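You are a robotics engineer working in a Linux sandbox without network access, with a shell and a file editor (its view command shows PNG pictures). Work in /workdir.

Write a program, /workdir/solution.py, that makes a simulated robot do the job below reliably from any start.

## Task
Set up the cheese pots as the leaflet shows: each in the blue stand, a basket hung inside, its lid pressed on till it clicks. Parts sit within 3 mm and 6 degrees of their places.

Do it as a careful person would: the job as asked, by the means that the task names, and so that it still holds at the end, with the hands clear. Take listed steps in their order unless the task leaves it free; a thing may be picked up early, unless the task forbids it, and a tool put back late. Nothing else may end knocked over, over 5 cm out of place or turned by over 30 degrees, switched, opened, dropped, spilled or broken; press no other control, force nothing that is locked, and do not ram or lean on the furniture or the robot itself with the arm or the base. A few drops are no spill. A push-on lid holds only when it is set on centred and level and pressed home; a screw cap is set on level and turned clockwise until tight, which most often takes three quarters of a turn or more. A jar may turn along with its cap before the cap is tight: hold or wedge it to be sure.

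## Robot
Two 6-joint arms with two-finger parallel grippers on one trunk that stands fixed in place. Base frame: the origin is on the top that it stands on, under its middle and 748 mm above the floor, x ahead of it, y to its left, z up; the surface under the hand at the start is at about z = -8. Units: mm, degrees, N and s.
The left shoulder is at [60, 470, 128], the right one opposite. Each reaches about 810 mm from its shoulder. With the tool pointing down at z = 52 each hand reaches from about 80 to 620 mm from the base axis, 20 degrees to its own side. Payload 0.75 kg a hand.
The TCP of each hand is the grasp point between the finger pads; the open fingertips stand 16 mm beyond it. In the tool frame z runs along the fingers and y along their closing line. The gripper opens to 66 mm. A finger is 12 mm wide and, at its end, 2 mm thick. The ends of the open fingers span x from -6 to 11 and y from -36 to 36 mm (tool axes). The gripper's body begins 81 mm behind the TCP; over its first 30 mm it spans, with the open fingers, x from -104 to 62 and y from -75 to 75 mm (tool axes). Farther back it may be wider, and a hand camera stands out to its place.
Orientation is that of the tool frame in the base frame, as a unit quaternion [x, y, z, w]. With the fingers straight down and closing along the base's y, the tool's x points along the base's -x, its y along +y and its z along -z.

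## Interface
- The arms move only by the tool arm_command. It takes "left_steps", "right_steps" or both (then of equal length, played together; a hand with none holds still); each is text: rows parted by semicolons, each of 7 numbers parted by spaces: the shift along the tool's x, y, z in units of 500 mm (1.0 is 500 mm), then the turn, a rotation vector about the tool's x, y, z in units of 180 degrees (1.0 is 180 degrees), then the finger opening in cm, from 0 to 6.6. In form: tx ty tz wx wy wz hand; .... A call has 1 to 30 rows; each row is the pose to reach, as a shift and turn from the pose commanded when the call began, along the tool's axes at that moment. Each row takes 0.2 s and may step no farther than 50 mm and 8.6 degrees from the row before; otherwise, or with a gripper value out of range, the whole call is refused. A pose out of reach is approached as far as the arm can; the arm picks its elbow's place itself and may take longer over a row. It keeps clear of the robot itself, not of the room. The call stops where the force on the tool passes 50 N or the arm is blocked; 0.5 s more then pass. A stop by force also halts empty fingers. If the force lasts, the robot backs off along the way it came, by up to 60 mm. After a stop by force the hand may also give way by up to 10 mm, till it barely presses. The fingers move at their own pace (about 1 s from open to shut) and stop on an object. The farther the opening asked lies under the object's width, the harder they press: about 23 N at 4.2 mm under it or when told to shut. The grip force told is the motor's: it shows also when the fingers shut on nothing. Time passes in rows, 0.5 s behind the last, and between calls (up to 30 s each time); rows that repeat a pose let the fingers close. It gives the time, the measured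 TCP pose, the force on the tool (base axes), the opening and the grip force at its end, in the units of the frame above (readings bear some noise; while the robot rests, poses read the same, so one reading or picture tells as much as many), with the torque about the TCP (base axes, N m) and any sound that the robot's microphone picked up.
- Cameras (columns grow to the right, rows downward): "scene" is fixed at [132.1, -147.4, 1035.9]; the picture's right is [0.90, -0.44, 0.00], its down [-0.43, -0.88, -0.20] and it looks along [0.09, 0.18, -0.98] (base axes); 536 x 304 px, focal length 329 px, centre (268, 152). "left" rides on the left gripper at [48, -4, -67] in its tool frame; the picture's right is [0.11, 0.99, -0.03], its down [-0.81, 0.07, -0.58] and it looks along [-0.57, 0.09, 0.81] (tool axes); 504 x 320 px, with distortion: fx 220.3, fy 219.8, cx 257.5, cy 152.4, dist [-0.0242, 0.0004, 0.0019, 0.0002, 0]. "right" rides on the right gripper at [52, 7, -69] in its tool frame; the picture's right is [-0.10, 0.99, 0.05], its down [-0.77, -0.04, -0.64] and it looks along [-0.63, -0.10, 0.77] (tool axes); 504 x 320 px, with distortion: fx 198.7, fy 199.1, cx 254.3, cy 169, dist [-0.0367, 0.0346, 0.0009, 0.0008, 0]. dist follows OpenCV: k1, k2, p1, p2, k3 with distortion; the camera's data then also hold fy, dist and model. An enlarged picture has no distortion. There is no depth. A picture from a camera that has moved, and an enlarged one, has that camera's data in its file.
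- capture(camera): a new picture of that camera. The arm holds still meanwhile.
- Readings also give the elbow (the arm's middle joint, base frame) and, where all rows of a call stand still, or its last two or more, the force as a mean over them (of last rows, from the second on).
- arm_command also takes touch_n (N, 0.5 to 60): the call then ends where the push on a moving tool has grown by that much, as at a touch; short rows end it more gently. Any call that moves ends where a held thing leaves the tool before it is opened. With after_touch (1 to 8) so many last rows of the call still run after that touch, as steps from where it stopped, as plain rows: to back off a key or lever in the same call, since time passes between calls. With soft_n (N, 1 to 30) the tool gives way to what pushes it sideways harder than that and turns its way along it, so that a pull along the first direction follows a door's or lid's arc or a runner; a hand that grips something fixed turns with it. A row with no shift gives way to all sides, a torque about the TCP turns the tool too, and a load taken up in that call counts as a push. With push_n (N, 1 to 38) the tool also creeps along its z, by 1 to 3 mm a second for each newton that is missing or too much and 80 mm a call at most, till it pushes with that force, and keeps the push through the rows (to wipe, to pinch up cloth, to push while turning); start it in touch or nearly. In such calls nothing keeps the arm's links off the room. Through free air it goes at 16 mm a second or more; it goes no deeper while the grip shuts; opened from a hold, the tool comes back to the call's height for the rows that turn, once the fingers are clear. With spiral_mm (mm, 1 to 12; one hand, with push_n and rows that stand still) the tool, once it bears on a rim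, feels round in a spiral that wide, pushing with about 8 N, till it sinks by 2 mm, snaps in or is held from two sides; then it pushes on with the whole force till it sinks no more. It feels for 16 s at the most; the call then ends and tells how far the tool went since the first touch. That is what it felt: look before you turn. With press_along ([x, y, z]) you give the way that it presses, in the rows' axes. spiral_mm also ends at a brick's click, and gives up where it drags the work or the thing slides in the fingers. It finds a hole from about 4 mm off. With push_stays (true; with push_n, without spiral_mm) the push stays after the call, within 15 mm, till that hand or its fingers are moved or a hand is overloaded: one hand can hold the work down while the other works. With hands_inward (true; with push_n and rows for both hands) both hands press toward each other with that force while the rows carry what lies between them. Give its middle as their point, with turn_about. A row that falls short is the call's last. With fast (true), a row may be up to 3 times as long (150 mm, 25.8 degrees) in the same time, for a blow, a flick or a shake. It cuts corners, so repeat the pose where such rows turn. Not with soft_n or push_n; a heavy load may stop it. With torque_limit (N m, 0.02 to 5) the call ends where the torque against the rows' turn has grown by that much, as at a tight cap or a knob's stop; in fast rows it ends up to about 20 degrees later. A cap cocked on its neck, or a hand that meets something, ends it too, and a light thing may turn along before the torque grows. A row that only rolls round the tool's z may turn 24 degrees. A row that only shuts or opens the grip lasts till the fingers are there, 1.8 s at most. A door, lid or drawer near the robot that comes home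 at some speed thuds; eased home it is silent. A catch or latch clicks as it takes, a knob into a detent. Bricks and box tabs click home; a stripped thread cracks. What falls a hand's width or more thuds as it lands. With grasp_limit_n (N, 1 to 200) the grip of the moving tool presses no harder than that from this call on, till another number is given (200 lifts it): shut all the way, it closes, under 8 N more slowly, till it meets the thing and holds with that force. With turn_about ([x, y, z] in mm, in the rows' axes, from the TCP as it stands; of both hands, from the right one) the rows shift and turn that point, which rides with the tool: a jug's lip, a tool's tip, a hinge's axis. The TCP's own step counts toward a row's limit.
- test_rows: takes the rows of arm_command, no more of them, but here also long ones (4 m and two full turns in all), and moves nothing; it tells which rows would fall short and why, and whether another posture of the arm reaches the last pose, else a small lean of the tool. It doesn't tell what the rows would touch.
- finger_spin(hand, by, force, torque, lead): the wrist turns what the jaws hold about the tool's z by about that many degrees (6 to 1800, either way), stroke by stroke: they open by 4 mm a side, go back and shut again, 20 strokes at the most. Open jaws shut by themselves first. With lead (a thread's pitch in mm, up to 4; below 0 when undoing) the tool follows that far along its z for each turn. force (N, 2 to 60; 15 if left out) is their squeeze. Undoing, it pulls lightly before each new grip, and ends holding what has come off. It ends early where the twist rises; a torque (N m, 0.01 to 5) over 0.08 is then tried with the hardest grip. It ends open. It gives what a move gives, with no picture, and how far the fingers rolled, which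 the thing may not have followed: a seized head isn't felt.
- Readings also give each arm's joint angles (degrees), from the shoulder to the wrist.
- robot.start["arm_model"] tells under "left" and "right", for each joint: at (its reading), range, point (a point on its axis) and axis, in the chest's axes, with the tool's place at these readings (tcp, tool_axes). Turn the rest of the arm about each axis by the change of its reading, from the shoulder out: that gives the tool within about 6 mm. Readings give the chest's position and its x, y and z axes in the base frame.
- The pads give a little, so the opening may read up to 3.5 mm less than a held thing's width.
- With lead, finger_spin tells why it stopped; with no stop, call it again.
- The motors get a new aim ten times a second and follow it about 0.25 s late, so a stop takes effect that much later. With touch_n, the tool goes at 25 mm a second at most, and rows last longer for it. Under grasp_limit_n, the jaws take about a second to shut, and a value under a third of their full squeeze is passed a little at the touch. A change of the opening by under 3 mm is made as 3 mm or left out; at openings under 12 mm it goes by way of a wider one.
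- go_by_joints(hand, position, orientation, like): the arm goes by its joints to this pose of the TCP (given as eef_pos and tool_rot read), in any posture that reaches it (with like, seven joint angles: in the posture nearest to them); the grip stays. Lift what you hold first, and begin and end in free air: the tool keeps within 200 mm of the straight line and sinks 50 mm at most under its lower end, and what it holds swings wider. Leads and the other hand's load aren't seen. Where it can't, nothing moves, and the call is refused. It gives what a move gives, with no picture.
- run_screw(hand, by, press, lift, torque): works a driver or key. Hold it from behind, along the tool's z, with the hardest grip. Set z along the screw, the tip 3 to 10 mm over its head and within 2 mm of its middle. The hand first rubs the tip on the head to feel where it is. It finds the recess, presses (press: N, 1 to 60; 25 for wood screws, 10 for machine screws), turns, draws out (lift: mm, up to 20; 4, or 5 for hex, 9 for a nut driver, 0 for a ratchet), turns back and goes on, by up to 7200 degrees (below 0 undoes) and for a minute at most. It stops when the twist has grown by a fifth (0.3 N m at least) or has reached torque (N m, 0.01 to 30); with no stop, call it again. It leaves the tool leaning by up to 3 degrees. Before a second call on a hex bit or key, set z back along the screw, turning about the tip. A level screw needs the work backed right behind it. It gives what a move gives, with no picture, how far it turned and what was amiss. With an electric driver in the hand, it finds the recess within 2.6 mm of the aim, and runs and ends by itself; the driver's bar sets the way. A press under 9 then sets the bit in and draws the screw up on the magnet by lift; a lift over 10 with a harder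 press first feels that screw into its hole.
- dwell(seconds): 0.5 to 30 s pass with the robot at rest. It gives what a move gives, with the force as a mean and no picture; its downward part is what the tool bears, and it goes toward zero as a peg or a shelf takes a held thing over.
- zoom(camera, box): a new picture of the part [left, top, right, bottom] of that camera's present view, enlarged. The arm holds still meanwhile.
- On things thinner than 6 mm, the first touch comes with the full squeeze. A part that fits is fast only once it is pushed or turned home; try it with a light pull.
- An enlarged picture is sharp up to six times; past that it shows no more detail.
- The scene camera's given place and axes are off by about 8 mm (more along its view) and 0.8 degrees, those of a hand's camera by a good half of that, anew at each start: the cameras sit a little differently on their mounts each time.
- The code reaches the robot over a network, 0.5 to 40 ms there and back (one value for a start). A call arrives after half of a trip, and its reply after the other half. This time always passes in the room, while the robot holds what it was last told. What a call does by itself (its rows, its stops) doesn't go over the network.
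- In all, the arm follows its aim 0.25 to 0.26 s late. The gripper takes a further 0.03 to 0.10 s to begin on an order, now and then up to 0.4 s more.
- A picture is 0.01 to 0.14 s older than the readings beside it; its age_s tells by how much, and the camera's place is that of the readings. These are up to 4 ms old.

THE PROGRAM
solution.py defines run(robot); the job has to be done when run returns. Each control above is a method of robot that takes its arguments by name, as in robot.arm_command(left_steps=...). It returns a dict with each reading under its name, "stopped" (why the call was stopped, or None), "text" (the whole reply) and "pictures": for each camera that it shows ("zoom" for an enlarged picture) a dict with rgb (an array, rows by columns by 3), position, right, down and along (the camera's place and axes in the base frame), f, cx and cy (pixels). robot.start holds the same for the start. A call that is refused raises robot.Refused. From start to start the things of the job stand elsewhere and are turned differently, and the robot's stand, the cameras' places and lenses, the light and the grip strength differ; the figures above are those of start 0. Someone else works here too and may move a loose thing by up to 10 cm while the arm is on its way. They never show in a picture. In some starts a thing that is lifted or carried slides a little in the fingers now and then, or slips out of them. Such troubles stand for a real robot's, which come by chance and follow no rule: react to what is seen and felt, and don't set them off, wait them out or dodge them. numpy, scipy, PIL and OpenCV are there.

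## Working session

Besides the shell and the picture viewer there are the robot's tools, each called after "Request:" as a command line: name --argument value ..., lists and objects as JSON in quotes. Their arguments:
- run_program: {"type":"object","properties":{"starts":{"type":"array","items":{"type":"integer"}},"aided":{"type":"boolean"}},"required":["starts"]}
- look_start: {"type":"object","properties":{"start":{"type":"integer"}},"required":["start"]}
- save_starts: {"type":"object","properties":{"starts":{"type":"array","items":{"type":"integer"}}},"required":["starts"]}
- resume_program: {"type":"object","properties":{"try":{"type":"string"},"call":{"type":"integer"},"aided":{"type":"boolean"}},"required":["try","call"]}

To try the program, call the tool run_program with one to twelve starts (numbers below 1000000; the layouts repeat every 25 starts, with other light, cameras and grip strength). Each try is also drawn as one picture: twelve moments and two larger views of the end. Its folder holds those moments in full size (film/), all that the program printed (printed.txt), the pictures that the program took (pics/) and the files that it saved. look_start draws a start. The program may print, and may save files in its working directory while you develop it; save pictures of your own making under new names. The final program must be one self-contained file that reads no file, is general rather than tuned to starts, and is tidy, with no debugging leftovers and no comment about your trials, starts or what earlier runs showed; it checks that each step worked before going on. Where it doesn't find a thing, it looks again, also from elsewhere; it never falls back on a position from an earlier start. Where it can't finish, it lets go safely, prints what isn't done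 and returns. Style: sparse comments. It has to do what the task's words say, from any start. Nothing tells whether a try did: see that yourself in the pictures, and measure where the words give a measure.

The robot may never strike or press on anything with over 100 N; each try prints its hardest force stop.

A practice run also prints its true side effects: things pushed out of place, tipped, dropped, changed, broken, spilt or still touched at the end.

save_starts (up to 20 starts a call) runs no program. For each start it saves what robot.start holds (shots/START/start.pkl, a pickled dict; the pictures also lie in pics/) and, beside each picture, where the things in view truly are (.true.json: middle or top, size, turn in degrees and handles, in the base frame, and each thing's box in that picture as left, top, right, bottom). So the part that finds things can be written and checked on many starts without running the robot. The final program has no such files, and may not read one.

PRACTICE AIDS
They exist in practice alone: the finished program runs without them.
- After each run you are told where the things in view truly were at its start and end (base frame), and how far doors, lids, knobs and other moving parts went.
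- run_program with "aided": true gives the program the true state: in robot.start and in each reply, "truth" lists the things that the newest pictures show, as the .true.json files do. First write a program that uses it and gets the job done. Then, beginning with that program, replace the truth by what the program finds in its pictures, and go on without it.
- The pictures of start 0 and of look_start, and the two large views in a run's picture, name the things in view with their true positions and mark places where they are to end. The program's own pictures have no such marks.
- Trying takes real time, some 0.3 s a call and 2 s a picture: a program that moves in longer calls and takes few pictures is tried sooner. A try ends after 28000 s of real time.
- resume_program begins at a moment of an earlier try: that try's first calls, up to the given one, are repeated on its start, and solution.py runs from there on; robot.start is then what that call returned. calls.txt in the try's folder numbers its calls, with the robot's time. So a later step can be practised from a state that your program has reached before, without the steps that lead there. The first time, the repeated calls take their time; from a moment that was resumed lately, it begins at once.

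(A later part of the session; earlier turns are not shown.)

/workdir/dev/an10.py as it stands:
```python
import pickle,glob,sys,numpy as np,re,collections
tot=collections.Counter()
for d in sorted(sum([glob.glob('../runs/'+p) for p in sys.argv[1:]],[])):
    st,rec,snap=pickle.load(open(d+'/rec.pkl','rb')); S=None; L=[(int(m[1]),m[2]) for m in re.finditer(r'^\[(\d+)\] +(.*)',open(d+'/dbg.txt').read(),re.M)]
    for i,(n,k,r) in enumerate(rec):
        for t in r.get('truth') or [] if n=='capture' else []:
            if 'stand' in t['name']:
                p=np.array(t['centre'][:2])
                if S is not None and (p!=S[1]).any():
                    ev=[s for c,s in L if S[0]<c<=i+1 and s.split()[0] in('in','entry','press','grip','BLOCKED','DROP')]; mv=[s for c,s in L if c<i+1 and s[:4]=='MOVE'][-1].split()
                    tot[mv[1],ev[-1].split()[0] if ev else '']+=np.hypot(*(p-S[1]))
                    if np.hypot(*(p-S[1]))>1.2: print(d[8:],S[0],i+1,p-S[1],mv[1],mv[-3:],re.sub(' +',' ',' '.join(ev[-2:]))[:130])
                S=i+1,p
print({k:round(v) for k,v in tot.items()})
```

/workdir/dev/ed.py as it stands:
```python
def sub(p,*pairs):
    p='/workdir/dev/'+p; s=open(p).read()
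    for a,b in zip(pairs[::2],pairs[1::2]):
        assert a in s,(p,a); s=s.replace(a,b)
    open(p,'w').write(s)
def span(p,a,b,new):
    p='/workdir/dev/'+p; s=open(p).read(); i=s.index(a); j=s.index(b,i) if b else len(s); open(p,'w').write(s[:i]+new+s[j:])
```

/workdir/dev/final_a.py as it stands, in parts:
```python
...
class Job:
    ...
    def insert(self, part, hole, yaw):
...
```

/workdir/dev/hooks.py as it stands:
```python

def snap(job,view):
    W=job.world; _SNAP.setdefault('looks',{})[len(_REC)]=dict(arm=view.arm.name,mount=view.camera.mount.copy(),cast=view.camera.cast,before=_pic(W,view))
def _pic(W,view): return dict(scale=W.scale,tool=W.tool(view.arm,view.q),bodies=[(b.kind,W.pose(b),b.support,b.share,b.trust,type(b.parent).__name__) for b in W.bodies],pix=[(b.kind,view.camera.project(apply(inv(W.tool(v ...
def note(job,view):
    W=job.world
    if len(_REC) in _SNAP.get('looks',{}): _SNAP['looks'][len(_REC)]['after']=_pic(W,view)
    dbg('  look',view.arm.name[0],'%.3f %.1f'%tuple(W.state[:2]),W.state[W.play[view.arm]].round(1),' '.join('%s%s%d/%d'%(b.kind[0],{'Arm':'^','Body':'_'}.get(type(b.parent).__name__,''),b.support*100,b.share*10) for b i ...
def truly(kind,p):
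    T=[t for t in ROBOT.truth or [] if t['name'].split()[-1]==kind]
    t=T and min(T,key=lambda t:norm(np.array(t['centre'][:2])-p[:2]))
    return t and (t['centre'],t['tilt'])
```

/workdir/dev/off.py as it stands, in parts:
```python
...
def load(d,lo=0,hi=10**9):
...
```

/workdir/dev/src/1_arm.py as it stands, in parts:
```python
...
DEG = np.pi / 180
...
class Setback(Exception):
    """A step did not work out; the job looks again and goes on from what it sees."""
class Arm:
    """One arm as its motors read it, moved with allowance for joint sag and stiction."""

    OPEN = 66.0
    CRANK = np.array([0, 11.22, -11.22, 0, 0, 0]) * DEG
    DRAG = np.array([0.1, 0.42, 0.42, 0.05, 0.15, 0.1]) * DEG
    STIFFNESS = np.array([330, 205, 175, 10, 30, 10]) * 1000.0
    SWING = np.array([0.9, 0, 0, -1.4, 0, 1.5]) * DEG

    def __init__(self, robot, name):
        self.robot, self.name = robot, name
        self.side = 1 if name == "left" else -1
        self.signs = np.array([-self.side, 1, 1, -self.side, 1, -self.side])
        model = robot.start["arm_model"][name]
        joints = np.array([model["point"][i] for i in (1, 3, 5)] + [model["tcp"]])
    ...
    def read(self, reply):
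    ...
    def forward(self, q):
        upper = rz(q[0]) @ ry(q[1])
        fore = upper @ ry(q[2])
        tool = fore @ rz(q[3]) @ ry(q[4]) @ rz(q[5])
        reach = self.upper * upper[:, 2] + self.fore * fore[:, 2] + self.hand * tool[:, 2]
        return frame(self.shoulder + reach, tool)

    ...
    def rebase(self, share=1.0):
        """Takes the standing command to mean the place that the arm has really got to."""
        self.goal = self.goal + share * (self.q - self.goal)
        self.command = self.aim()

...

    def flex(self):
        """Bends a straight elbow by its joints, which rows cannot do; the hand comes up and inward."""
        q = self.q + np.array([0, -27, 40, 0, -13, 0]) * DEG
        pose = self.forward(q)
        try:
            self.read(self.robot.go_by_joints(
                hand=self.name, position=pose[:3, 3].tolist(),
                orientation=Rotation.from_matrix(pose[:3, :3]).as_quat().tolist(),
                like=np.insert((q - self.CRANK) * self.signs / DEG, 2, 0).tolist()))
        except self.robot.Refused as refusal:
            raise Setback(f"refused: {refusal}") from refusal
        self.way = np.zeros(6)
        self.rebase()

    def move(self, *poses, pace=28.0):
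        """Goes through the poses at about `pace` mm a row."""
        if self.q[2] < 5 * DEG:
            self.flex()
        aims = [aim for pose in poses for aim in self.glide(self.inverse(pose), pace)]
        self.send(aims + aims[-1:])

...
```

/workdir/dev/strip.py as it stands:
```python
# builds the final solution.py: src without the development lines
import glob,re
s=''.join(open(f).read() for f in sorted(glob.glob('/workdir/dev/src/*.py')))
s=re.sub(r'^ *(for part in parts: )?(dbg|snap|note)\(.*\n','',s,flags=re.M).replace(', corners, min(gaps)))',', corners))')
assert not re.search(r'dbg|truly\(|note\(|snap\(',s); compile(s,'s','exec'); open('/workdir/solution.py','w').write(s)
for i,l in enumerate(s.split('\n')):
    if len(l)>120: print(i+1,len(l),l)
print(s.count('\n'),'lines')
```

Request:
save_starts --starts '[1015,1040,1065,1090,1016,1041,1066,1091,1005,1030,1055,1004,1029,1054,1021,1046,1023,1048,1008,1017]'

```text
shots/1015: start.pkl, pics/000_scene.true.json, pics/000_right.true.json, pics/000_left.true.json
shots/1040: start.pkl, pics/000_scene.true.json, pics/000_right.true.json, pics/000_left.true.json
shots/1065: start.pkl, pics/000_scene.true.json, pics/000_right.true.json, pics/000_left.true.json
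shots/1090: start.pkl, pics/000_scene.true.json, pics/000_right.true.json, pics/000_left.true.json
shots/1016: start.pkl, pics/000_scene.true.json, pics/000_right.true.json, pics/000_left.true.json
shots/1041: start.pkl, pics/000_scene.true.json, pics/000_right.true.json, pics/000_left.true.json
shots/1066: start.pkl, pics/000_scene.true.json, pics/000_right.true.json, pics/000_left.true.json
shots/1091: start.pkl, pics/000_scene.true.json, pics/000_right.true.json, pics/000_left.true.json
shots/1005: start.pkl, pics/000_scene.true.json, pics/000_right.true.json, pics/000_left.true.json
shots/1030: start.pkl, pics/000_scene.true.json, pics/000_right.true.json, pics/000_left.true.json
shots/1055: start.pkl, pics/000_scene.true.json, pics/000_right.true.json, pics/000_left.true.json
shots/1004: start.pkl, pics/000_scene.true.json, pics/000_right.true.json, pics/000_left.true.json
shots/1029: start.pkl, pics/000_scene.true.json, pics/000_right.true.json, pics/000_left.true.json
shots/1054: start.pkl, pics/000_scene.true.json, pics/000_right.true.json, pics/000_left.true.json
shots/1021: start.pkl, pics/000_scene.true.json, pics/000_right.true.json, pics/000_left.true.json
shots/1046: start.pkl, pics/000_scene.true.json, pics/000_right.true.json, pics/000_left.true.json
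shots/1023: start.pkl, pics/000_scene.true.json, pics/000_right.true.json, pics/000_left.true.json
shots/1048: start.pkl, pics/000_scene.true.json, pics/000_right.true.json, pics/000_left.true.json
shots/1008: start.pkl, pics/000_scene.true.json, pics/000_right.true.json, pics/000_left.true.json
shots/1017: start.pkl, pics/000_scene.true.json, pics/000_right.true.json, pics/000_left.true.json
```

Request:
save_starts --starts '[1115,1140,1165,1190,1116,1141,1166,1191,1105,1130,1104,1129,1121,1146,1123,1148,1108,1117,1103,1109]'

```text
shots/1115: start.pkl, pics/000_scene.true.json, pics/000_right.true.json, pics/000_left.true.json
shots/1140: start.pkl, pics/000_scene.true.json, pics/000_right.true.json, pics/000_left.true.json
shots/1165: start.pkl, pics/000_scene.true.json, pics/000_right.true.json, pics/000_left.true.json
shots/1190: start.pkl, pics/000_scene.true.json, pics/000_right.true.json, pics/000_left.true.json
shots/1116: start.pkl, pics/000_scene.true.json, pics/000_right.true.json, pics/000_left.true.json
shots/1141: start.pkl, pics/000_scene.true.json, pics/000_right.true.json, pics/000_left.true.json
shots/1166: start.pkl, pics/000_scene.true.json, pics/000_right.true.json, pics/000_left.true.json
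shots/1191: start.pkl, pics/000_scene.true.json, pics/000_right.true.json, pics/000_left.true.json
shots/1105: start.pkl, pics/000_scene.true.json, pics/000_right.true.json, pics/000_left.true.json
shots/1130: start.pkl, pics/000_scene.true.json, pics/000_right.true.json, pics/000_left.true.json
shots/1104: start.pkl, pics/000_scene.true.json, pics/000_right.true.json, pics/000_left.true.json
shots/1129: start.pkl, pics/000_scene.true.json, pics/000_right.true.json, pics/000_left.true.json
shots/1121: start.pkl, pics/000_scene.true.json, pics/000_right.true.json, pics/000_left.true.json
shots/1146: start.pkl, pics/000_scene.true.json, pics/000_right.true.json, pics/000_left.true.json
shots/1123: start.pkl, pics/000_scene.true.json, pics/000_right.true.json, pics/000_left.true.json
shots/1148: start.pkl, pics/000_scene.true.json, pics/000_right.true.json, pics/000_left.true.json
shots/1108: start.pkl, pics/000_scene.true.json, pics/000_right.true.json, pics/000_left.true.json
shots/1117: start.pkl, pics/000_scene.true.json, pics/000_right.true.json, pics/000_left.true.json
shots/1103: start.pkl, pics/000_scene.true.json, pics/000_right.true.json, pics/000_left.true.json
shots/1109: start.pkl, pics/000_scene.true.json, pics/000_right.true.json, pics/000_left.true.json
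```

```bash
cd /workdir/dev && python3 - <<'E'
import pickle,glob,numpy as np
np.set_printoptions(precision=0,suppress=True,linewidth=200)
for f in sorted(glob.glob('/workdir/shots/1???/start.pkl'),key=lambda s:int(s.split('/')[-2])%25):
    s=pickle.load(open(f,'rb'))
    print(f.split('/')[-2], np.array(s['left_eef_pos']), np.array(s['left_joint angles'])[[0,1,3,5]], np.array(s['right_eef_pos']), np.array(s['right_joint angles'])[[0,1,3,5]])
E
```

```text
1103 [333. 115. 206.] [52. 19. 69. 94.] [ 263. -116.  208.] [60. 10. 80. 90.]
1029 [346.  66. 210.] [ 55.  31.  49. 102.] [ 394. -468.  203.] [ 0. -4. 99. 86.]
1129 [349.  43. 210.] [ 56.  38.  36. 107.] [ 394. -468.  202.] [ 0. -4. 99. 86.]
1104 [349.  45. 210.] [ 56.  37.  38. 106.] [ 394. -468.  202.] [ 0. -4. 99. 86.]
1004 [344.  70. 210.] [ 54.  30.  51. 101.] [ 394. -468.  203.] [ 0. -4. 99. 86.]
1054 [350.  32. 210.] [ 56.  43.  27. 111.] [ 394. -468.  202.] [ 0. -4. 99. 86.]
1030 [350.  37. 210.] [ 56.  41.  30. 110.] [ 307. -285.  333.] [ 37.  -6.  76. 111.]
1005 [352.  28. 215.] [ 57.  46.  19. 115.] [ 320. -357.  309.] [ 24. -12.  87. 106.]
1105 [394. 470. 202.] [  0.  -4. 100.  86.] [ 326. -377.  325.] [ 19. -11.  84. 109.]
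1055 [287.   8. 210.] [ 64.  38.  36. 107.] [ 368. -305.  212.] [28. -1. 94. 88.]
1130 [351.  34. 210.] [ 56.  43.  27. 111.] [ 295. -298.  287.] [ 36. -11.  91. 101.]
1008 [286.  36. 263.] [ 62.  35.  31. 115.] [ 281. -216.  301.] [ 49.  -2.  78. 105.]
1108 [286.  33. 257.] [ 63.  35.  32. 114.] [ 333. -253.  245.] [38. -1. 88. 94.]
1109 [340.  94. 215.] [53. 24. 59. 98.] [ 357. -215.  216.] [41.  7. 84. 91.]
1140 [349.  39. 207.] [ 56.  39.  34. 108.] [ 351. -301.  255.] [30. -3. 89. 96.]
1040 [287.  11. 207.] [ 64.  36.  40. 105.] [ 312. -278.  332.] [ 37.  -4.  75. 111.]
1065 [350.  36. 206.] [ 56.  41.  32. 109.] [ 327. -260.  278.] [ 38.  -2.  83. 100.]
1090 [287.  12. 207.] [ 64.  36.  40. 105.] [ 343. -319.  253.] [28. -6. 93. 95.]
1015 [284.  48. 263.] [ 62.  30.  40. 112.] [ 380. -267.  246.] [32.  5. 81. 96.]
1115 [349.  38. 207.] [ 56.  40.  34. 108.] [ 287. -207.  300.] [ 49.   0.  76. 105.]
1190 [344.  73. 208.] [ 54.  29.  53. 100.] [ 341. -239.  210.] [39.  2. 92. 88.]
1165 [349.  37. 207.] [ 56.  40.  33. 108.] [ 391. -352.  238.] [20. -1. 89. 93.]
1016 [287.  15. 208.] [ 64.  35.  42. 104.] [ 338. -313.  289.] [ 30.  -6.  85. 102.]
1191 [394. 468. 202.] [  0.  -4. 100.  86.] [ 320. -307.  331.] [ 32.  -6.  77. 110.]
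1116 [395. 468. 256.] [ 0. -4. 89. 96.] [ 394. -400.  264.] [12. -2. 86. 98.]
1041 [287.  -1. 207.] [ 64.  42.  30. 110.] [ 318. -272.  269.] [38. -5. 88. 98.]
1166 [287.   7. 207.] [ 64.  38.  37. 107.] [ 288. -304.  313.] [ 36. -12.  87. 106.]
1141 [287.   1. 208.] [ 64.  40.  32. 109.] [ 314. -277.  319.] [ 37.  -4.  78. 108.]
1091 [287.   3. 207.] [ 64.  40.  34. 108.] [ 327. -381.  293.] [ 18. -13.  92. 102.]
1066 [287.  10. 208.] [ 64.  37.  39. 106.] [ 272. -226.  308.] [ 49.  -4.  79. 106.]
1117 [345.  65. 206.] [ 55.  31.  50. 101.] [ 377. -298.  254.] [28.  1. 84. 96.]
1017 [335. 108. 252.] [ 53.  22.  55. 104.] [ 300. -187.  281.] [ 50.   4.  75. 102.]
1121 [342.  83. 206.] [54. 26. 57. 98.] [ 349. -228.  208.] [40.  4. 88. 88.]
1046 [345.  66. 206.] [ 55.  31.  50. 101.] [ 294. -196.  286.] [ 50.   2.  76. 103.]
1021 [346.  65. 206.] [ 55.  31.  50. 101.] [ 371. -311.  264.] [27. -1. 84. 98.]
1146 [346.  66. 206.] [ 55.  31.  50. 101.] [ 406. -349.  209.] [19.  2. 91. 88.]
1048 [287.   5. 204.] [ 64.  38.  37. 106.] [ 289. -303.  300.] [ 36. -12.  90. 104.]
1123 [287. -10. 203.] [ 65.  46.  24. 112.] [ 284. -366.  270.] [ 25. -20. 102.  99.]
1148 [351.  24. 204.] [ 57.  47.  21. 114.] [ 418. -433.  234.] [ 6.  1. 88. 92.]
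1023 [287.  -2. 204.] [ 64.  41.  32. 109.] [ 295. -297.  289.] [ 36. -11.  91. 102.]
```

```bash
cd /workdir/dev
python3 - <<'E'
from ed import span
span('src/1_arm.py','    def flex(self):','    def move(self','''    def flex(self):
        """Bends a straight elbow: it passes its dead point when shoulder and wrist fold along with it."""
        for shoulder, elbow, pitch in np.array([(22, -3, 78), (44, 22, 110)]) * DEG:
            q = np.array([self.q[0], shoulder, elbow, 0, pitch, self.q[5]])
            pose = self.forward(q)
            try:
                self.read(self.robot.go_by_joints(
                    hand=self.name, position=pose[:3, 3].tolist(),
                    orientation=Rotation.from_matrix(pose[:3, :3]).as_quat().tolist(),
                    like=np.insert((q - self.CRANK) * self.signs / DEG, 2, 0).tolist()))
            except self.robot.Refused as refusal:
                raise Setback(f"refused: {refusal}") from refusal
            self.rebase()

''')
E
cat > an11.py <<'E'
import glob,re,sys,numpy as np,pickle
np.set_printoptions(precision=1,suppress=True,linewidth=200)
rows=[];ins=[]
for d in sorted(sum([glob.glob('../runs/'+p) for p in sys.argv[1:]],[])):
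    try: st,rec,snap=pickle.load(open(d+'/rec.pkl','rb'))
    except Exception: continue
    L=[(int(m[1]),m[2]) for m in re.finditer(r'^\[(\d+)\] +(.*)',open(d+'/dbg.txt').read(),re.M)]
    last=None
    def post(c):
        n,k,r=rec[c-1]; h='left' if 'left_steps' in k else 'right'; a=r[h+'_joint angles']; p=r[h+'_eef_pos']
        return 180-(a[1]+a[3]+a[5]), np.hypot(p[0]-60,abs(p[1]-(470 if h=='left' else -470)))
    for c,s in L:
        v=[float(x) for x in re.findall(r'-?\d+\.?\d*(?:e[-+]\d+)?',s)]
        if s.startswith('MOVE'): kind=s.split()[1]
        if s.startswith('press '):
            if last is None: first=v
            last=(c,v)
        elif s.startswith('pressed') and last:
            rows.append([*post(last[0]),first[1],*last[1]]); last=None
        elif s.startswith('in '): ins.append((kind,[*post(c),*v]))
R=np.array(rows); print('pitch reach dx0 push dx dy dz fx fy fz')
for lo,hi in((-30,-4),(-4,4),(4,11),(11,18),(18,24),(24,50)):
    for a,b in((0,15),(15,29),(29,99)):
        m=(R[:,0]>=lo)&(R[:,0]<hi)&(R[:,3]>a)&(R[:,3]<=b)
        if m.any(): print(m.sum(),R[m].mean(0),'sd dx %.1f'%R[m][:,4].std())
for kind in('pot','basket','lid'):
    R=np.array([v for k,v in ins if k==kind]); print(kind)
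    for lo,hi in((-30,-4),(-4,4),(4,11),(11,18),(18,50)):
        m=(R[:,0]>=lo)&(R[:,0]<hi)
        if m.any(): print(m.sum(),R[m].mean(0),R[m].std(0)[2:])
E
python3 an11.py '02[0-6]*' '030*'
```

```text
pitch reach dx0 push dx dy dz fx fy fz
22 [ -0.5 453.   -0.1  12.1  -0.3  -0.4  -1.2   0.8   0.3  17.1] sd dx 0.8
67 [ -0.2 450.4  -0.3  23.   -0.6  -0.4  -1.4   2.    0.2  28.2] sd dx 0.7
1 [ -2.8 525.6   0.3  35.   -0.   -0.1  -1.    1.4  -0.2  32.8] sd dx 0.0
4 [  7.1 568.4  -1.1  14.   -1.8  -0.3  -0.4   4.8   0.6  17.9] sd dx 0.8
9 [  7.1 567.1  -1.3  23.7  -2.5  -0.   -0.2   3.6   0.   25. ] sd dx 1.1
3 [ 15.7 596.6  -0.5  11.   -1.7   0.2   0.9   4.7  -0.7  13.5] sd dx 0.1
5 [ 14.8 601.7  -1.6  26.4  -5.7  -0.3   0.2   7.8  -0.5  29.2] sd dx 1.7
pot
2 [ -4.2 406.5   0.6  -0.3   0.4  -0.6  -0.1   7.5] [0.1 0.  0.2 0.1 0.2 2.1]
101 [ -0.1 461.    0.8  -0.1   1.   -0.3  -0.2   7.2] [0.6 0.5 0.8 1.  1.4 3.3]
27 [  7.3 484.4   0.7  -0.2   1.   -0.8  -0.7   6.2] [0.5 0.6 1.2 1.4 1.8 3.7]
12 [ 14.9 566.    0.8   0.    2.   -0.6  -0.    2.7] [0.8 0.5 1.8 1.  1.5 2.9]
6 [ 23.4 624.7   0.9   0.5   2.3   0.5   0.2   3. ] [0.7 0.5 1.2 0.6 1.7 3.4]
basket
2 [ -4.6 424.2   1.6  -0.3   0.4  -1.1  -0.3   5.7] [0.3 0.2 0.5 0.1 0.2 3.9]
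105 [ -0.6 457.6   1.2  -0.2   1.    0.4   0.2   7.1] [0.8 0.7 0.9 1.3 2.3 3.6]
24 [  7.6 501.5   1.   -0.1   2.7   0.2  -1.3   6.8] [1.1 0.9 1.5 1.2 2.5 4.9]
11 [ 16.3 566.9   0.7  -0.    2.5   0.4  -1.5   4.7] [1.5 0.9 1.8 1.2 2.6 3.5]
6 [ 22.7 488.1   2.4   0.4   3.3  -0.8  -0.3   8.3] [1.  1.  1.4 1.1 2.7 3.9]
lid
2 [ -4.2 355.7   1.5   0.3   1.5  -1.1  -2.3  12.9] [0.3 0.  0.9 0.2 1.  3. ]
78 [ -0.1 459.1   1.5  -0.1   1.9   0.3   0.2   8.7] [0.9 0.6 1.2 1.2 2.4 3.1]
37 [  7.8 493.2   1.4  -0.1   2.    0.3  -0.6   7.5] [0.8 0.5 1.3 1.1 2.4 2.2]
14 [ 15.5 552.3   1.5  -0.1   3.1   0.6  -2.5   6. ] [1.4 0.7 1.6 1.6 2.8 2.7]
9 [ 24.5 592.9   2.1  -0.    4.4  -0.2   0.    5.7] [1.2 0.6 2.6 0.9 1.1 3.2]
```

View /workdir/runs/030_start114/film.png

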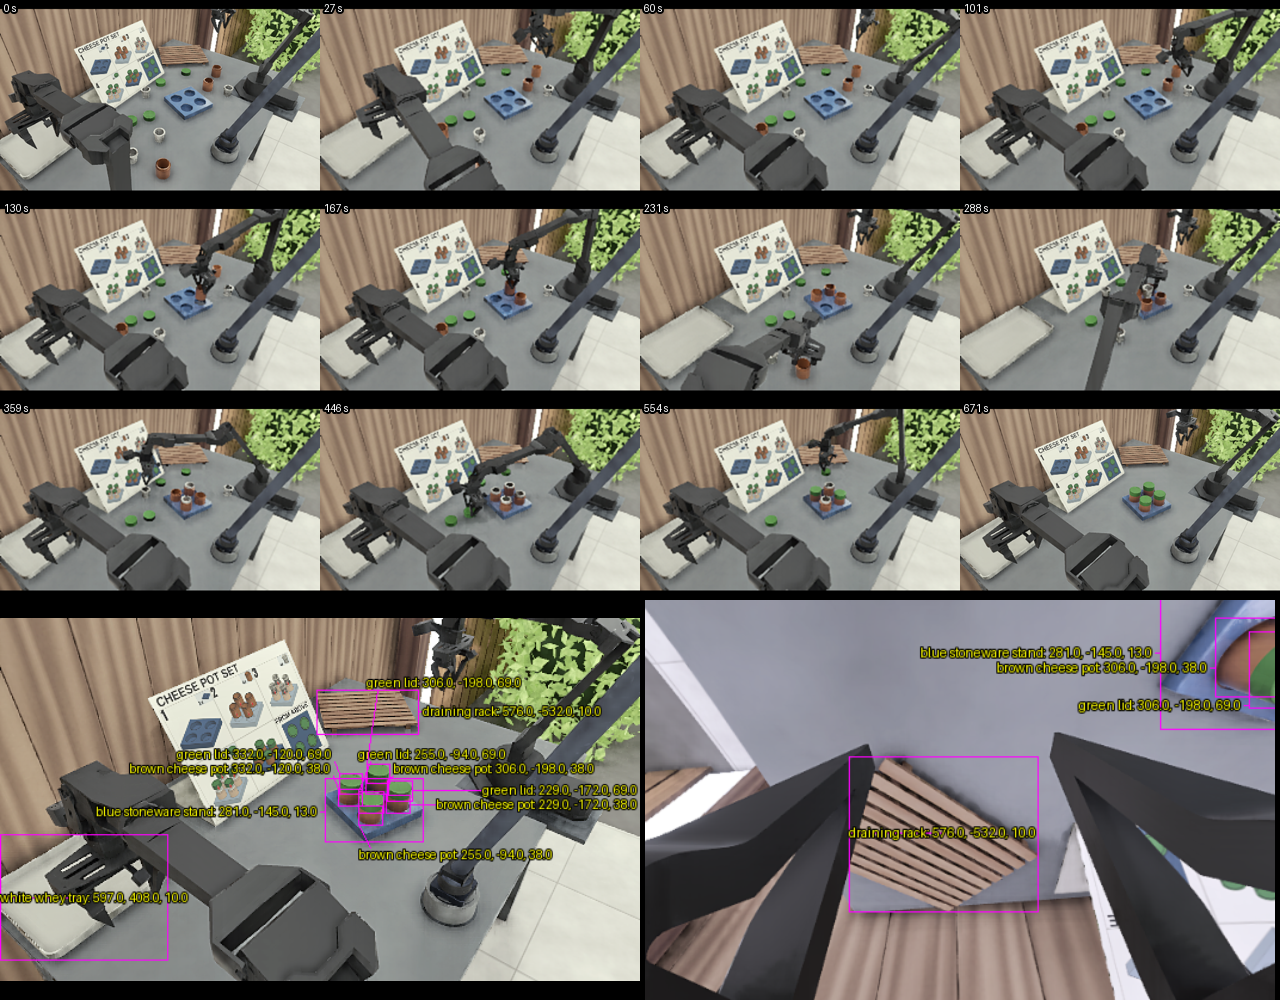

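```bash
cd /workdir/dev && grep -n STIFF src/*.py && python3 - <<'E'
from ed import sub
sub('src/1_arm.py','[330, 205, 175, 10, 30, 10]','[330, 205, 175, 10, 60, 10]')
E
./mk.sh hooks.py rec.py
```

```text
src/1_arm.py:78:    STIFFNESS = np.array([330, 205, 175, 10, 30, 10]) * 1000.0
src/1_arm.py:249:        per_newton = -self.jacobian(self.q)[2] / self.STIFFNESS
```

Request:
run_program --starts '[115,114,111,1005,1148]' --aided true

```text
start 115: the program ran to its end; ended at 686 s after 367 calls; force stops 0; side effects: none; picture: runs/035_start115/film.png
truly, at the start (base frame, mm): blue stoneware stand middle [330.0, -29.0, 8.0], turned -104.0 degrees; brown cheese pot middle [467.0, 104.0, 25.0], turned 105.0 degrees; white draining basket middle [444.0, 227.0, 19.0], turned 76.0 degrees; brown cheese pot middle [274.0, -223.0, 25.0], turned 22.0 degrees; white draining basket middle [105.0, -113.0, 19.0], turned 22.0 degrees; brown cheese pot middle [304.0, 180.0, 25.0], turned -61.0 degrees; white draining basket middle [354.0, -254.0, 19.0], turned -161.0 degrees; brown cheese pot middle [233.0, 122.0, 25.0], turned -148.0 degrees; white draining basket middle [395.0, -439.0, 19.0], turned 67.0 degrees; green lid middle [264.0, 371.0, 5.0], turned -34.0 degrees; green lid middle [381.0, 385.0, 5.0], turned 91.0 degrees; green lid middle [501.0, -37.0, 5.0], turned 42.0 degrees; green lid middle [142.0, -332.0, 5.0], turned -77.0 degrees; cheese pot leaflet middle [664.0, -32.0, 118.0], turned -91.0 degrees
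truly, at the end (base frame, mm): blue stoneware stand middle [330.0, -29.0, 8.0], turned -104.0 degrees; brown cheese pot middle [299.0, 24.0, 35.0], turned 90.0 degrees; brown cheese pot middle [362.0, -81.0, 35.0], turned 26.0 degrees; brown cheese pot middle [277.0, -61.0, 35.0], turned -81.0 degrees; brown cheese pot middle [383.0, 2.0, 35.0], turned -139.0 degrees; green lid middle [299.0, 24.0, 69.0], turned -71.0 degrees; green lid middle [277.0, -61.0, 69.0], turned 39.0 degrees; green lid middle [383.0, 2.0, 69.0], turned 54.0 degrees; green lid middle [362.0, -81.0, 69.0], turned -88.0 degrees; white whey tray middle [593.0, 431.0, 5.0], turned -74.0 degrees; draining rack middle [625.0, -488.0, 5.0], turned -98.0 degrees
Setback: the basket is not where it was
Done: all pots are set up.

start 114: the program ran to its end; ended at 670 s after 358 calls; force stops 0; side effects: none; picture: runs/035_start114/film.png
truly, at the start (base frame, mm): blue stoneware stand middle [278.0, -154.0, 13.0], turned -18.0 degrees; brown cheese pot middle [368.0, 198.0, 28.0], turned 160.0 degrees; white draining basket middle [251.0, 259.0, 23.0], turned -19.0 degrees; brown cheese pot middle [299.0, -473.0, 28.0], turned 5.0 degrees; white draining basket middle [475.0, -68.0, 23.0], turned -128.0 degrees; brown cheese pot middle [267.0, -325.0, 28.0], turned -78.0 degrees; white draining basket middle [163.0, -347.0, 23.0], turned 140.0 degrees; brown cheese pot middle [126.0, 230.0, 28.0], turned 65.0 degrees; white draining basket middle [238.0, 114.0, 23.0], turned 62.0 degrees; green lid middle [398.0, 116.0, 10.0], turned 54.0 degrees; green lid middle [358.0, 38.0, 10.0], turned 81.0 degrees; green lid middle [488.0, -203.0, 10.0], turned 177.0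 degrees; green lid middle [442.0, -379.0, 10.0], turned -83.0 degrees; white whey tray middle [597.0, 408.0, 10.0], turned -88.0 degrees; draining rack middle [576.0, -532.0, 10.0], turned -134.0 degrees
truly, at the end (base frame, mm): blue stoneware stand middle [283.0, -148.0, 13.0], turned -20.0 degrees; brown cheese pot middle [334.0, -124.0, 38.0], turned 130.0 degrees; brown cheese pot middle [308.0, -201.0, 38.0], turned 51.0 degrees; brown cheese pot middle [230.0, -173.0, 38.0], turned -57.0 degrees; brown cheese pot middle [258.0, -97.0, 38.0], turned 64.0 degrees; green lid middle [258.0, -97.0, 69.0], turned 29.0 degrees; green lid middle [230.0, -173.0, 69.0], turned 81.0 degrees; green lid middle [334.0, -124.0, 69.0], turned -162.0 degrees; green lid middle [308.0, -201.0, 69.0], turned -50.0 degrees; draining rack middle [576.0, -532.0, 10.0], turned -134.0 degrees; white whey tray middle [597.0, 408.0, 10.0], turned -88.0 degrees
Setback: the pot is not where it was
Done: all pots are set up.

start 111: the program ran to its end; ended at 700 s after 375 calls; force stops 0; side effects: none; picture: runs/035_start111/film.png
truly, at the start (base frame, mm): blue stoneware stand middle [275.0, -74.0, 4.0], turned -92.0 degrees; brown cheese pot middle [333.0, -314.0, 20.0], turned 119.0 degrees; white draining basket middle [234.0, -226.0, 15.0], turned -88.0 degrees; brown cheese pot middle [47.0, 131.0, 20.0], turned 15.0 degrees; white draining basket middle [167.0, 204.0, 15.0], turned 97.0 degrees; brown cheese pot middle [432.0, 172.0, 20.0], turned 2.0 degrees; white draining basket middle [252.0, 146.0, 15.0], turned 16.0 degrees; white draining basket middle [351.0, -224.0, 15.0], turned 50.0 degrees; green lid middle [423.0, -5.0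, 1.0], turned -147.0 degrees; green lid middle [362.0, 323.0, 1.0], turned 29.0 degrees; green lid middle [118.0, -249.0, 1.0], turned -27.0 degrees; green lid middle [412.0, -119.0, 1.0], turned 97.0 degrees; cheese pot leaflet middle [603.0, -67.0, 127.0], turned -90.0 degrees; white whey tray middle [583.0, 413.0, 2.0], turned -90.0 degrees
truly, at the end (base frame, mm): blue stoneware stand middle [277.0, -74.0, 4.0], turned -93.0 degrees; brown cheese pot middle [234.0, -113.0, 30.0], turned 148.0 degrees; brown cheese pot middle [321.0, -35.0, 30.0], turned 44.0 degrees; brown cheese pot middle [238.0, -31.0, 30.0], turned -30.0 degrees; brown cheese pot middle [317.0, -118.0, 30.0], turned -91.0 degrees; green lid middle [234.0, -113.0, 61.0], turned 171.0 degrees; green lid middle [238.0, -31.0, 61.0], turned -15.0 degrees; green lid middle [321.0, -35.0, 61.0], turned -42.0 degrees; green lid middle [317.0, -118.0, 61.0], turned 105.0 degrees; draining rack middle [561.0, -533.0, 2.0], turned -83.0 degrees; white whey tray middle [583.0, 413.0, 2.0], turned -90.0 degrees
Setback: stopped in row 7 (right hand): the held thing left the tool; the commanded pose is now the measured one
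Done: all pots are set up.

start 1005: the program ran to its end; ended at 660 s after 354 calls; force stops 0; side effects: none; picture: runs/035_start1005/film.png
truly, at the start (base frame, mm): blue stoneware stand middle [253.0, -88.0, 10.0], turned -94.0 degrees; brown cheese pot middle [178.0, 91.0, 28.0], turned -17.0 degrees; white draining basket middle [147.0, 175.0, 22.0], turned 180.0 degrees; brown cheese pot middle [325.0, -489.0, 28.0], turned -74.0 degrees; white draining basket middle [395.0, -330.0, 22.0], turned 134.0 degrees; brown cheese pot middle [252.0, -322.0, 28.0], turned 29.0 degrees; white draining basket middle [474.0, -258.0, 22.0], turned 158.0 degrees; brown cheese pot middle [372.0, 306.0, 28.0], turned -41.0 degrees; white draining basket middle [290.0, 78.0, 22.0], turned 26.0 degrees; green lid middle [267.0, 206.0, 7.0], turned 24.0 degrees; green lid middle [454.0, 156.0, 7.0], turned -121.0 degrees; green lid middle [421.0, 58.0, 7.0], turned -176.0 degrees; green lid middle [448.0, -101.0, 7.0], turned 39.0 degrees; cheese pot leaflet middle [636.0, -14.0, 119.0], turned -83.0 degrees
truly, at the end (base frame, mm): blue stoneware stand middle [254.0, -87.0, 10.0], turned -95.0 degrees; brown cheese pot middle [203.0, -130.0, 39.0], turned -27.0 degrees; brown cheese pot middle [296.0, -138.0, 39.0], turned -15.0 degrees; brown cheese pot middle [305.0, -44.0, 39.0], turned 51.0 degrees; brown cheese pot middle [211.0, -36.0, 39.0], turned -86.0 degrees; green lid middle [211.0, -36.0, 75.0], turned 5.0 degrees; green lid middle [305.0, -44.0, 75.0], turned -146.0 degrees; green lid middle [296.0, -138.0, 75.0], turned -176.0 degrees; green lid middle [203.0, -130.0, 75.0], turned 63.0 degrees; white whey tray middle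 [563.0, 431.0, 6.0], turned -83.0 degrees; draining rack middle [637.0, -513.0, 5.0], turned -90.0 degrees
Done: all pots are set up.

start 1148: the program ran to its end; ended at 675 s after 365 calls; force stops 0; side effects: none; picture: runs/035_start1148/film.png
truly, at the start (base frame, mm): blue stoneware stand middle [342.0, -117.0, 5.0], turned -88.0 degrees; brown cheese pot middle [364.0, 215.0, 22.0], turned 79.0 degrees; white draining basket middle [83.0, -259.0, 16.0], turned -158.0 degrees; brown cheese pot middle [116.0, -90.0, 22.0], turned -164.0 degrees; white draining basket middle [156.0, -164.0, 16.0], turned -4.0 degrees; brown cheese pot middle [254.0, 192.0, 22.0], turned -4.0 degrees; white draining basket middle [439.0, -300.0, 16.0], turned -54.0 degrees; brown cheese pot middle [379.0, -447.0, 22.0], turned -61.0 degrees; white draining basket middle [340.0, 284.0, 16.0], turned -63.0 degrees; green lid middle [510.0, -14.0, 1.0], turned -75.0 degrees; green lid middle [426.0, 116.0, 1.0], turned 29.0 degrees; green lid middle [503.0, -126.0, 1.0], turned 68.0 degrees; green lid middle [326.0, -262.0, 1.0], turned -165.0 degrees; cheese pot leaflet middle [672.0, -6.0, 119.0], turned -85.0 degrees; draining rack middle [657.0, -553.0, 0.0], turned -78.0 degrees
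truly, at the end (base frame, mm): blue stoneware stand middle [342.0, -118.0, 5.0], turned -88.0 degrees; brown cheese pot middle [294.0, -74.0, 33.0], turned 53.0 degrees; brown cheese pot middle [389.0, -163.0, 33.0], turned 157.0 degrees; brown cheese pot middle [386.0, -72.0, 33.0], turned -8.0 degrees; brown cheese pot middle [298.0, -165.0, 33.0], turned -13.0 degrees; green lid middle [386.0, -72.0, 68.0], turned -70.0 degrees; green lid middle [294.0, -74.0, 68.0], turned 6.0 degrees; green lid middle [298.0, -165.0, 68.0], turned 82.0 degrees; green lid middle [389.0, -163.0, 68.0], turned 177.0 degrees; white whey tray middle [606.0, 393.0, 1.0], turned -90.0 degrees; draining rack middle [657.0, -553.0, 0.0], turned -78.0 degrees
Setback: the basket is not where it was
Done: all pots are set up.
```

```bash
cd /workdir/dev && n=$(ls -d ../runs/*_start1148 | tail -1 | cut -c9-11); echo $n; python3 an11.py "$n*" | head -12; python3 an10.py "$n*"; grep -h " press " ../runs/${n}_start11[14]/dbg.txt
```

```text
035
pitch reach dx0 push dx dy dz fx fy fz
4 [  0.2 458.6   0.1  14.   -0.2  -0.2  -1.1   2.9   0.4  19.9] sd dx 0.6
10 [  0.4 448.6  -0.2  22.4  -0.7   0.   -1.5   1.8  -0.1  27. ] sd dx 0.6
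1 [  7.8 571.3   0.   14.   -0.5   0.8  -0.2   4.1   0.8  17.8] sd dx 0.0
2 [  6.  568.6  -1.2  24.5  -1.7  -0.    0.1  -1.1   0.8  23.4] sd dx 0.2
3 [ 15.7 599.   -0.5  25.7  -1.9   0.2  -0.2   5.9  -0.9  29.9] sd dx 2.0
pot
11 [  0.1 439.1   0.8  -0.2   0.7   0.1  -0.3   7.7] [0.4 0.4 0.4 0.7 0.8 1.7]
5 [  8.4 523.3   0.9  -0.1   0.7  -0.8  -0.2   6.3] [0.6 0.6 0.4 1.3 1.9 3.1]
1 [ 15.  592.    1.3  -0.1   3.7   0.    1.3   0.9] [0. 0. 0. 0. 0. 0.]
3 [ 23.1 630.5   1.1   0.1   1.4   1.1  -1.5   4.5] [0.5 0.4 0.4 0.2 1.9 3.4]
basket
035_start1005 55 61 [1. 1.] pot ['right', '8.00', '0.00'] entry [ -1.31 -0.81 -12.49] [-0.3 0.7 1.1] in [ 0.19 -1.12 0.03] [-2.7 -1.9 9.9]
035_start111 74 80 [1. 1.] pot ['right', '0.00', '0.00'] entry [ -1.11 -0.04 -13.49] [0.5 0.4 0.3] in [ 0.49 -0.08 0.42] [-1.2 -1.3 8.7]
035_start111 138 144 [ 1. -1.] pot ['left', '8.00', '0.00'] entry [ 0.38 -0.13 -12.72] [ 0.4 -0.9 2.1] in [ 1.46 -0.2 0.94] [0.5 0.3 9.2]
035_start114 77 83 [1. 1.] pot ['right', '0.00', '0.00'] entry [ -0.12 -0.48 -11.66] [-0.3 1.8 1.6] in [ 1.68 -0.9 0.13] [ 0.3 -0.2 9.2]
035_start114 108 114 [-1. -2.] pot ['left', '27.00', '0.00'] entry [ 0.31 0.51 -8.87] [1.4 0.4 1.3] in [0.54 0.35 1.87] [ 1.1 -1. 0.7]
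035_start114 129 135 [ 1. -1.] pot ['left', '15.00', '0.00'] entry [ -1.16 -0.55 -11.67] [-0.1 2.1 0.2] in [ 1.18 -0.54 1.24] [ 0.9 -4. 8.9]
035_start114 173 179 [2. 3.] basket ['right', '15.00', '0.00'] entry [ 0.11 -0.76 -13.15] [-0.5 0.2 1.7] in [ 5.52 -0.68 4. ] [-1.8 -2.4 13.6]
035_start114 191 197 [1. 1.] basket ['right', '8.00', '0.00'] entry [ 1.43 -0.81 -12.1 ] [-0.5 1.3 2.5] in [ 4.02 -0.85 0.4 ] [-0.7 -0.3 11.8]
035_start114 236 242 [1. 1.] lid ['right', '15.00', '0.00'] entry [ 1.05 0.26 -12.01] [0.2 0.7 1.8] in [ 2.84 -0.43 2.18] [-1. -1.3 10.6]
035_start114 345 355 [0. 3.] lid ['left', '15.00', '0.00'] press 21 [-4.07 -0.17 -0.32] [-5.86 -0.36 20.5 ] press 28 [-4.29 -0.29 -1.21] [ 1.46 -1.57 28.9 ]
{('pot', 'in'): 11, ('lid', 'press'): 4, ('basket', 'in'): 5, ('lid', 'in'): 1}
[254] press 7 [-0.5   0.45 -0.58] [-0.26  0.19 14.7 ]
[255] press 14 [-0.57  0.37 -0.68] [ 1.87  0.48 20.2 ]
[256] press 21 [-0.93  0.59 -1.61] [ 2.95  0.51 25.1 ]
[289] press 7 [ 1.06 -0.24 -0.87] [ 0.86 -0.08 13.7 ]
[290] press 14 [ 0.74 -0.22 -1.01] [ 4.1  -0.27 21.1 ]
[291] press 21 [ 0.16 -0.06 -1.31] [-3.65  0.29 24.2 ]
[292] press 28 [ 0.15 -0.3  -2.49] [-1.5  -0.42 33.2 ]
[325] press 7 [-0.81 -0.05  1.75] [3.6  0.41 5.5 ]
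[326] press 14 [-1.66  0.11  1.45] [-1.65  0.74 13.  ]
[327] press 21 [-2.45  0.36  0.92] [-1.96 -0.21 20.2 ]
[328] press 28 [-1.99  0.43  0.44] [ 8.68 -1.09 30.  ]
[365] press 7 [-1.3   0.5   0.01] [ 3.28  0.46 14.7 ]
[366] press 14 [-1.32  0.73 -0.21] [ 3.23  0.06 21.6 ]
[367] press 21 [-1.68  0.64 -1.13] [ 1.26 -0.05 28.9 ]
[249] press 7 [-0.06 -0.68 -0.03] [ 0.04  0.14 13.4 ]
[250] press 14 [-0.18 -0.64 -0.12] [-0.14  0.84 18.2 ]
[251] press 21 [-0.65 -1.02 -0.98] [ 3.39  0.32 26.5 ]
[281] press 7 [ 0.14  0.29 -0.31] [-0.66 -0.47  9.7 ]
[282] press 14 [-0.13  0.02 -0.59] [-0.16  1.21 20.  ]
[283] press 21 [-0.37  0.18 -1.67] [ 3.07  0.8  27.1 ]
[313] press 7 [ 0.25 -0.2  -0.36] [ 1.81  0.29 11.9 ]
[314] press 14 [-0.03 -0.3  -0.84] [ 2.5   0.07 21.  ]
[315] press 21 [-0.29 -0.42 -1.58] [ 3.06  0.   26.  ]
[347] press 7 [-1.83 -0.61  0.78] [ 0.5  -0.07  8.3 ]
[348] press 14 [-2.26 -0.6   0.6 ] [ 6.66 -0.67 16.5 ]
[349] press 21 [-4.07 -0.17 -0.32] [-5.86 -0.36 20.5 ]
[350] press 28 [-4.29 -0.29 -1.21] [ 1.46 -1.57 28.9 ]
```

```bash
cd /workdir/dev && python3 an9.py '035*' 2>&1 | tail -6; python3 strip.py && cp ../solution.py final_b.py && diff final_a.py final_b.py; python3 -m pyflakes ../solution.py 2>&1 | head; grep -nE "open\(|truth|dbg|snap\(|note\(|imwrite|pickle" ../solution.py; awk 'length>120' ../solution.py | wc -l
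```

```text
pot 20 [0.2 0.8 1.2 1.3 1.3]
basket 20 [0.3 1.1 1.7 2.2 2.2]
lid 20 [0.2 0.8 1.2 1.3 1.3]
bp 20 [0.  1.  1.4 1.9 2. ]
tilt 60 [0. 0. 0. 0. 0.]
1502 lines
75a76
>     CRANK = np.array([0, 11.22, -11.22, 0, 0, 0]) * DEG
77c78
<     STIFFNESS = np.array([330, 205, 175, 10, 30, 10]) * 1000.0
---
>     STIFFNESS = np.array([330, 205, 175, 10, 60, 10]) * 1000.0
82a84
>         self.signs = np.array([-self.side, 1, 1, -self.side, 1, -self.side])
101,103c103
<         angles = np.delete(reply[self.name + "_joint angles"], 2)
<         signs = [-self.side, 1, 1, -self.side, 1, -self.side]
<         q = (angles * signs + [0, 11.22, -11.22, 0, 0, 0]) * DEG
---
>         q = np.delete(reply[self.name + "_joint angles"], 2) * self.signs * DEG + self.CRANK
210a211,224
>     def flex(self):
>         """Bends a straight elbow: it passes its dead point when shoulder and wrist fold along with it."""
>         for shoulder, elbow, pitch in np.array([(22, -3, 78), (44, 22, 110)]) * DEG:
>             q = np.array([self.q[0], shoulder, elbow, 0, pitch, self.q[5]])
>             pose = self.forward(q)
>             try:
>                 self.read(self.robot.go_by_joints(
>                     hand=self.name, position=pose[:3, 3].tolist(),
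>                     orientation=Rotation.from_matrix(pose[:3, :3]).as_quat().tolist(),
>                     like=np.insert((q - self.CRANK) * self.signs / DEG, 2, 0).tolist()))
>             except self.robot.Refused as refusal:
>                 raise Setback(f"refused: {refusal}") from refusal
>             self.rebase()
> 
212a227,228
>         if self.q[2] < 5 * DEG:
>             self.flex()
python3.13: No module named pyflakes
0
```

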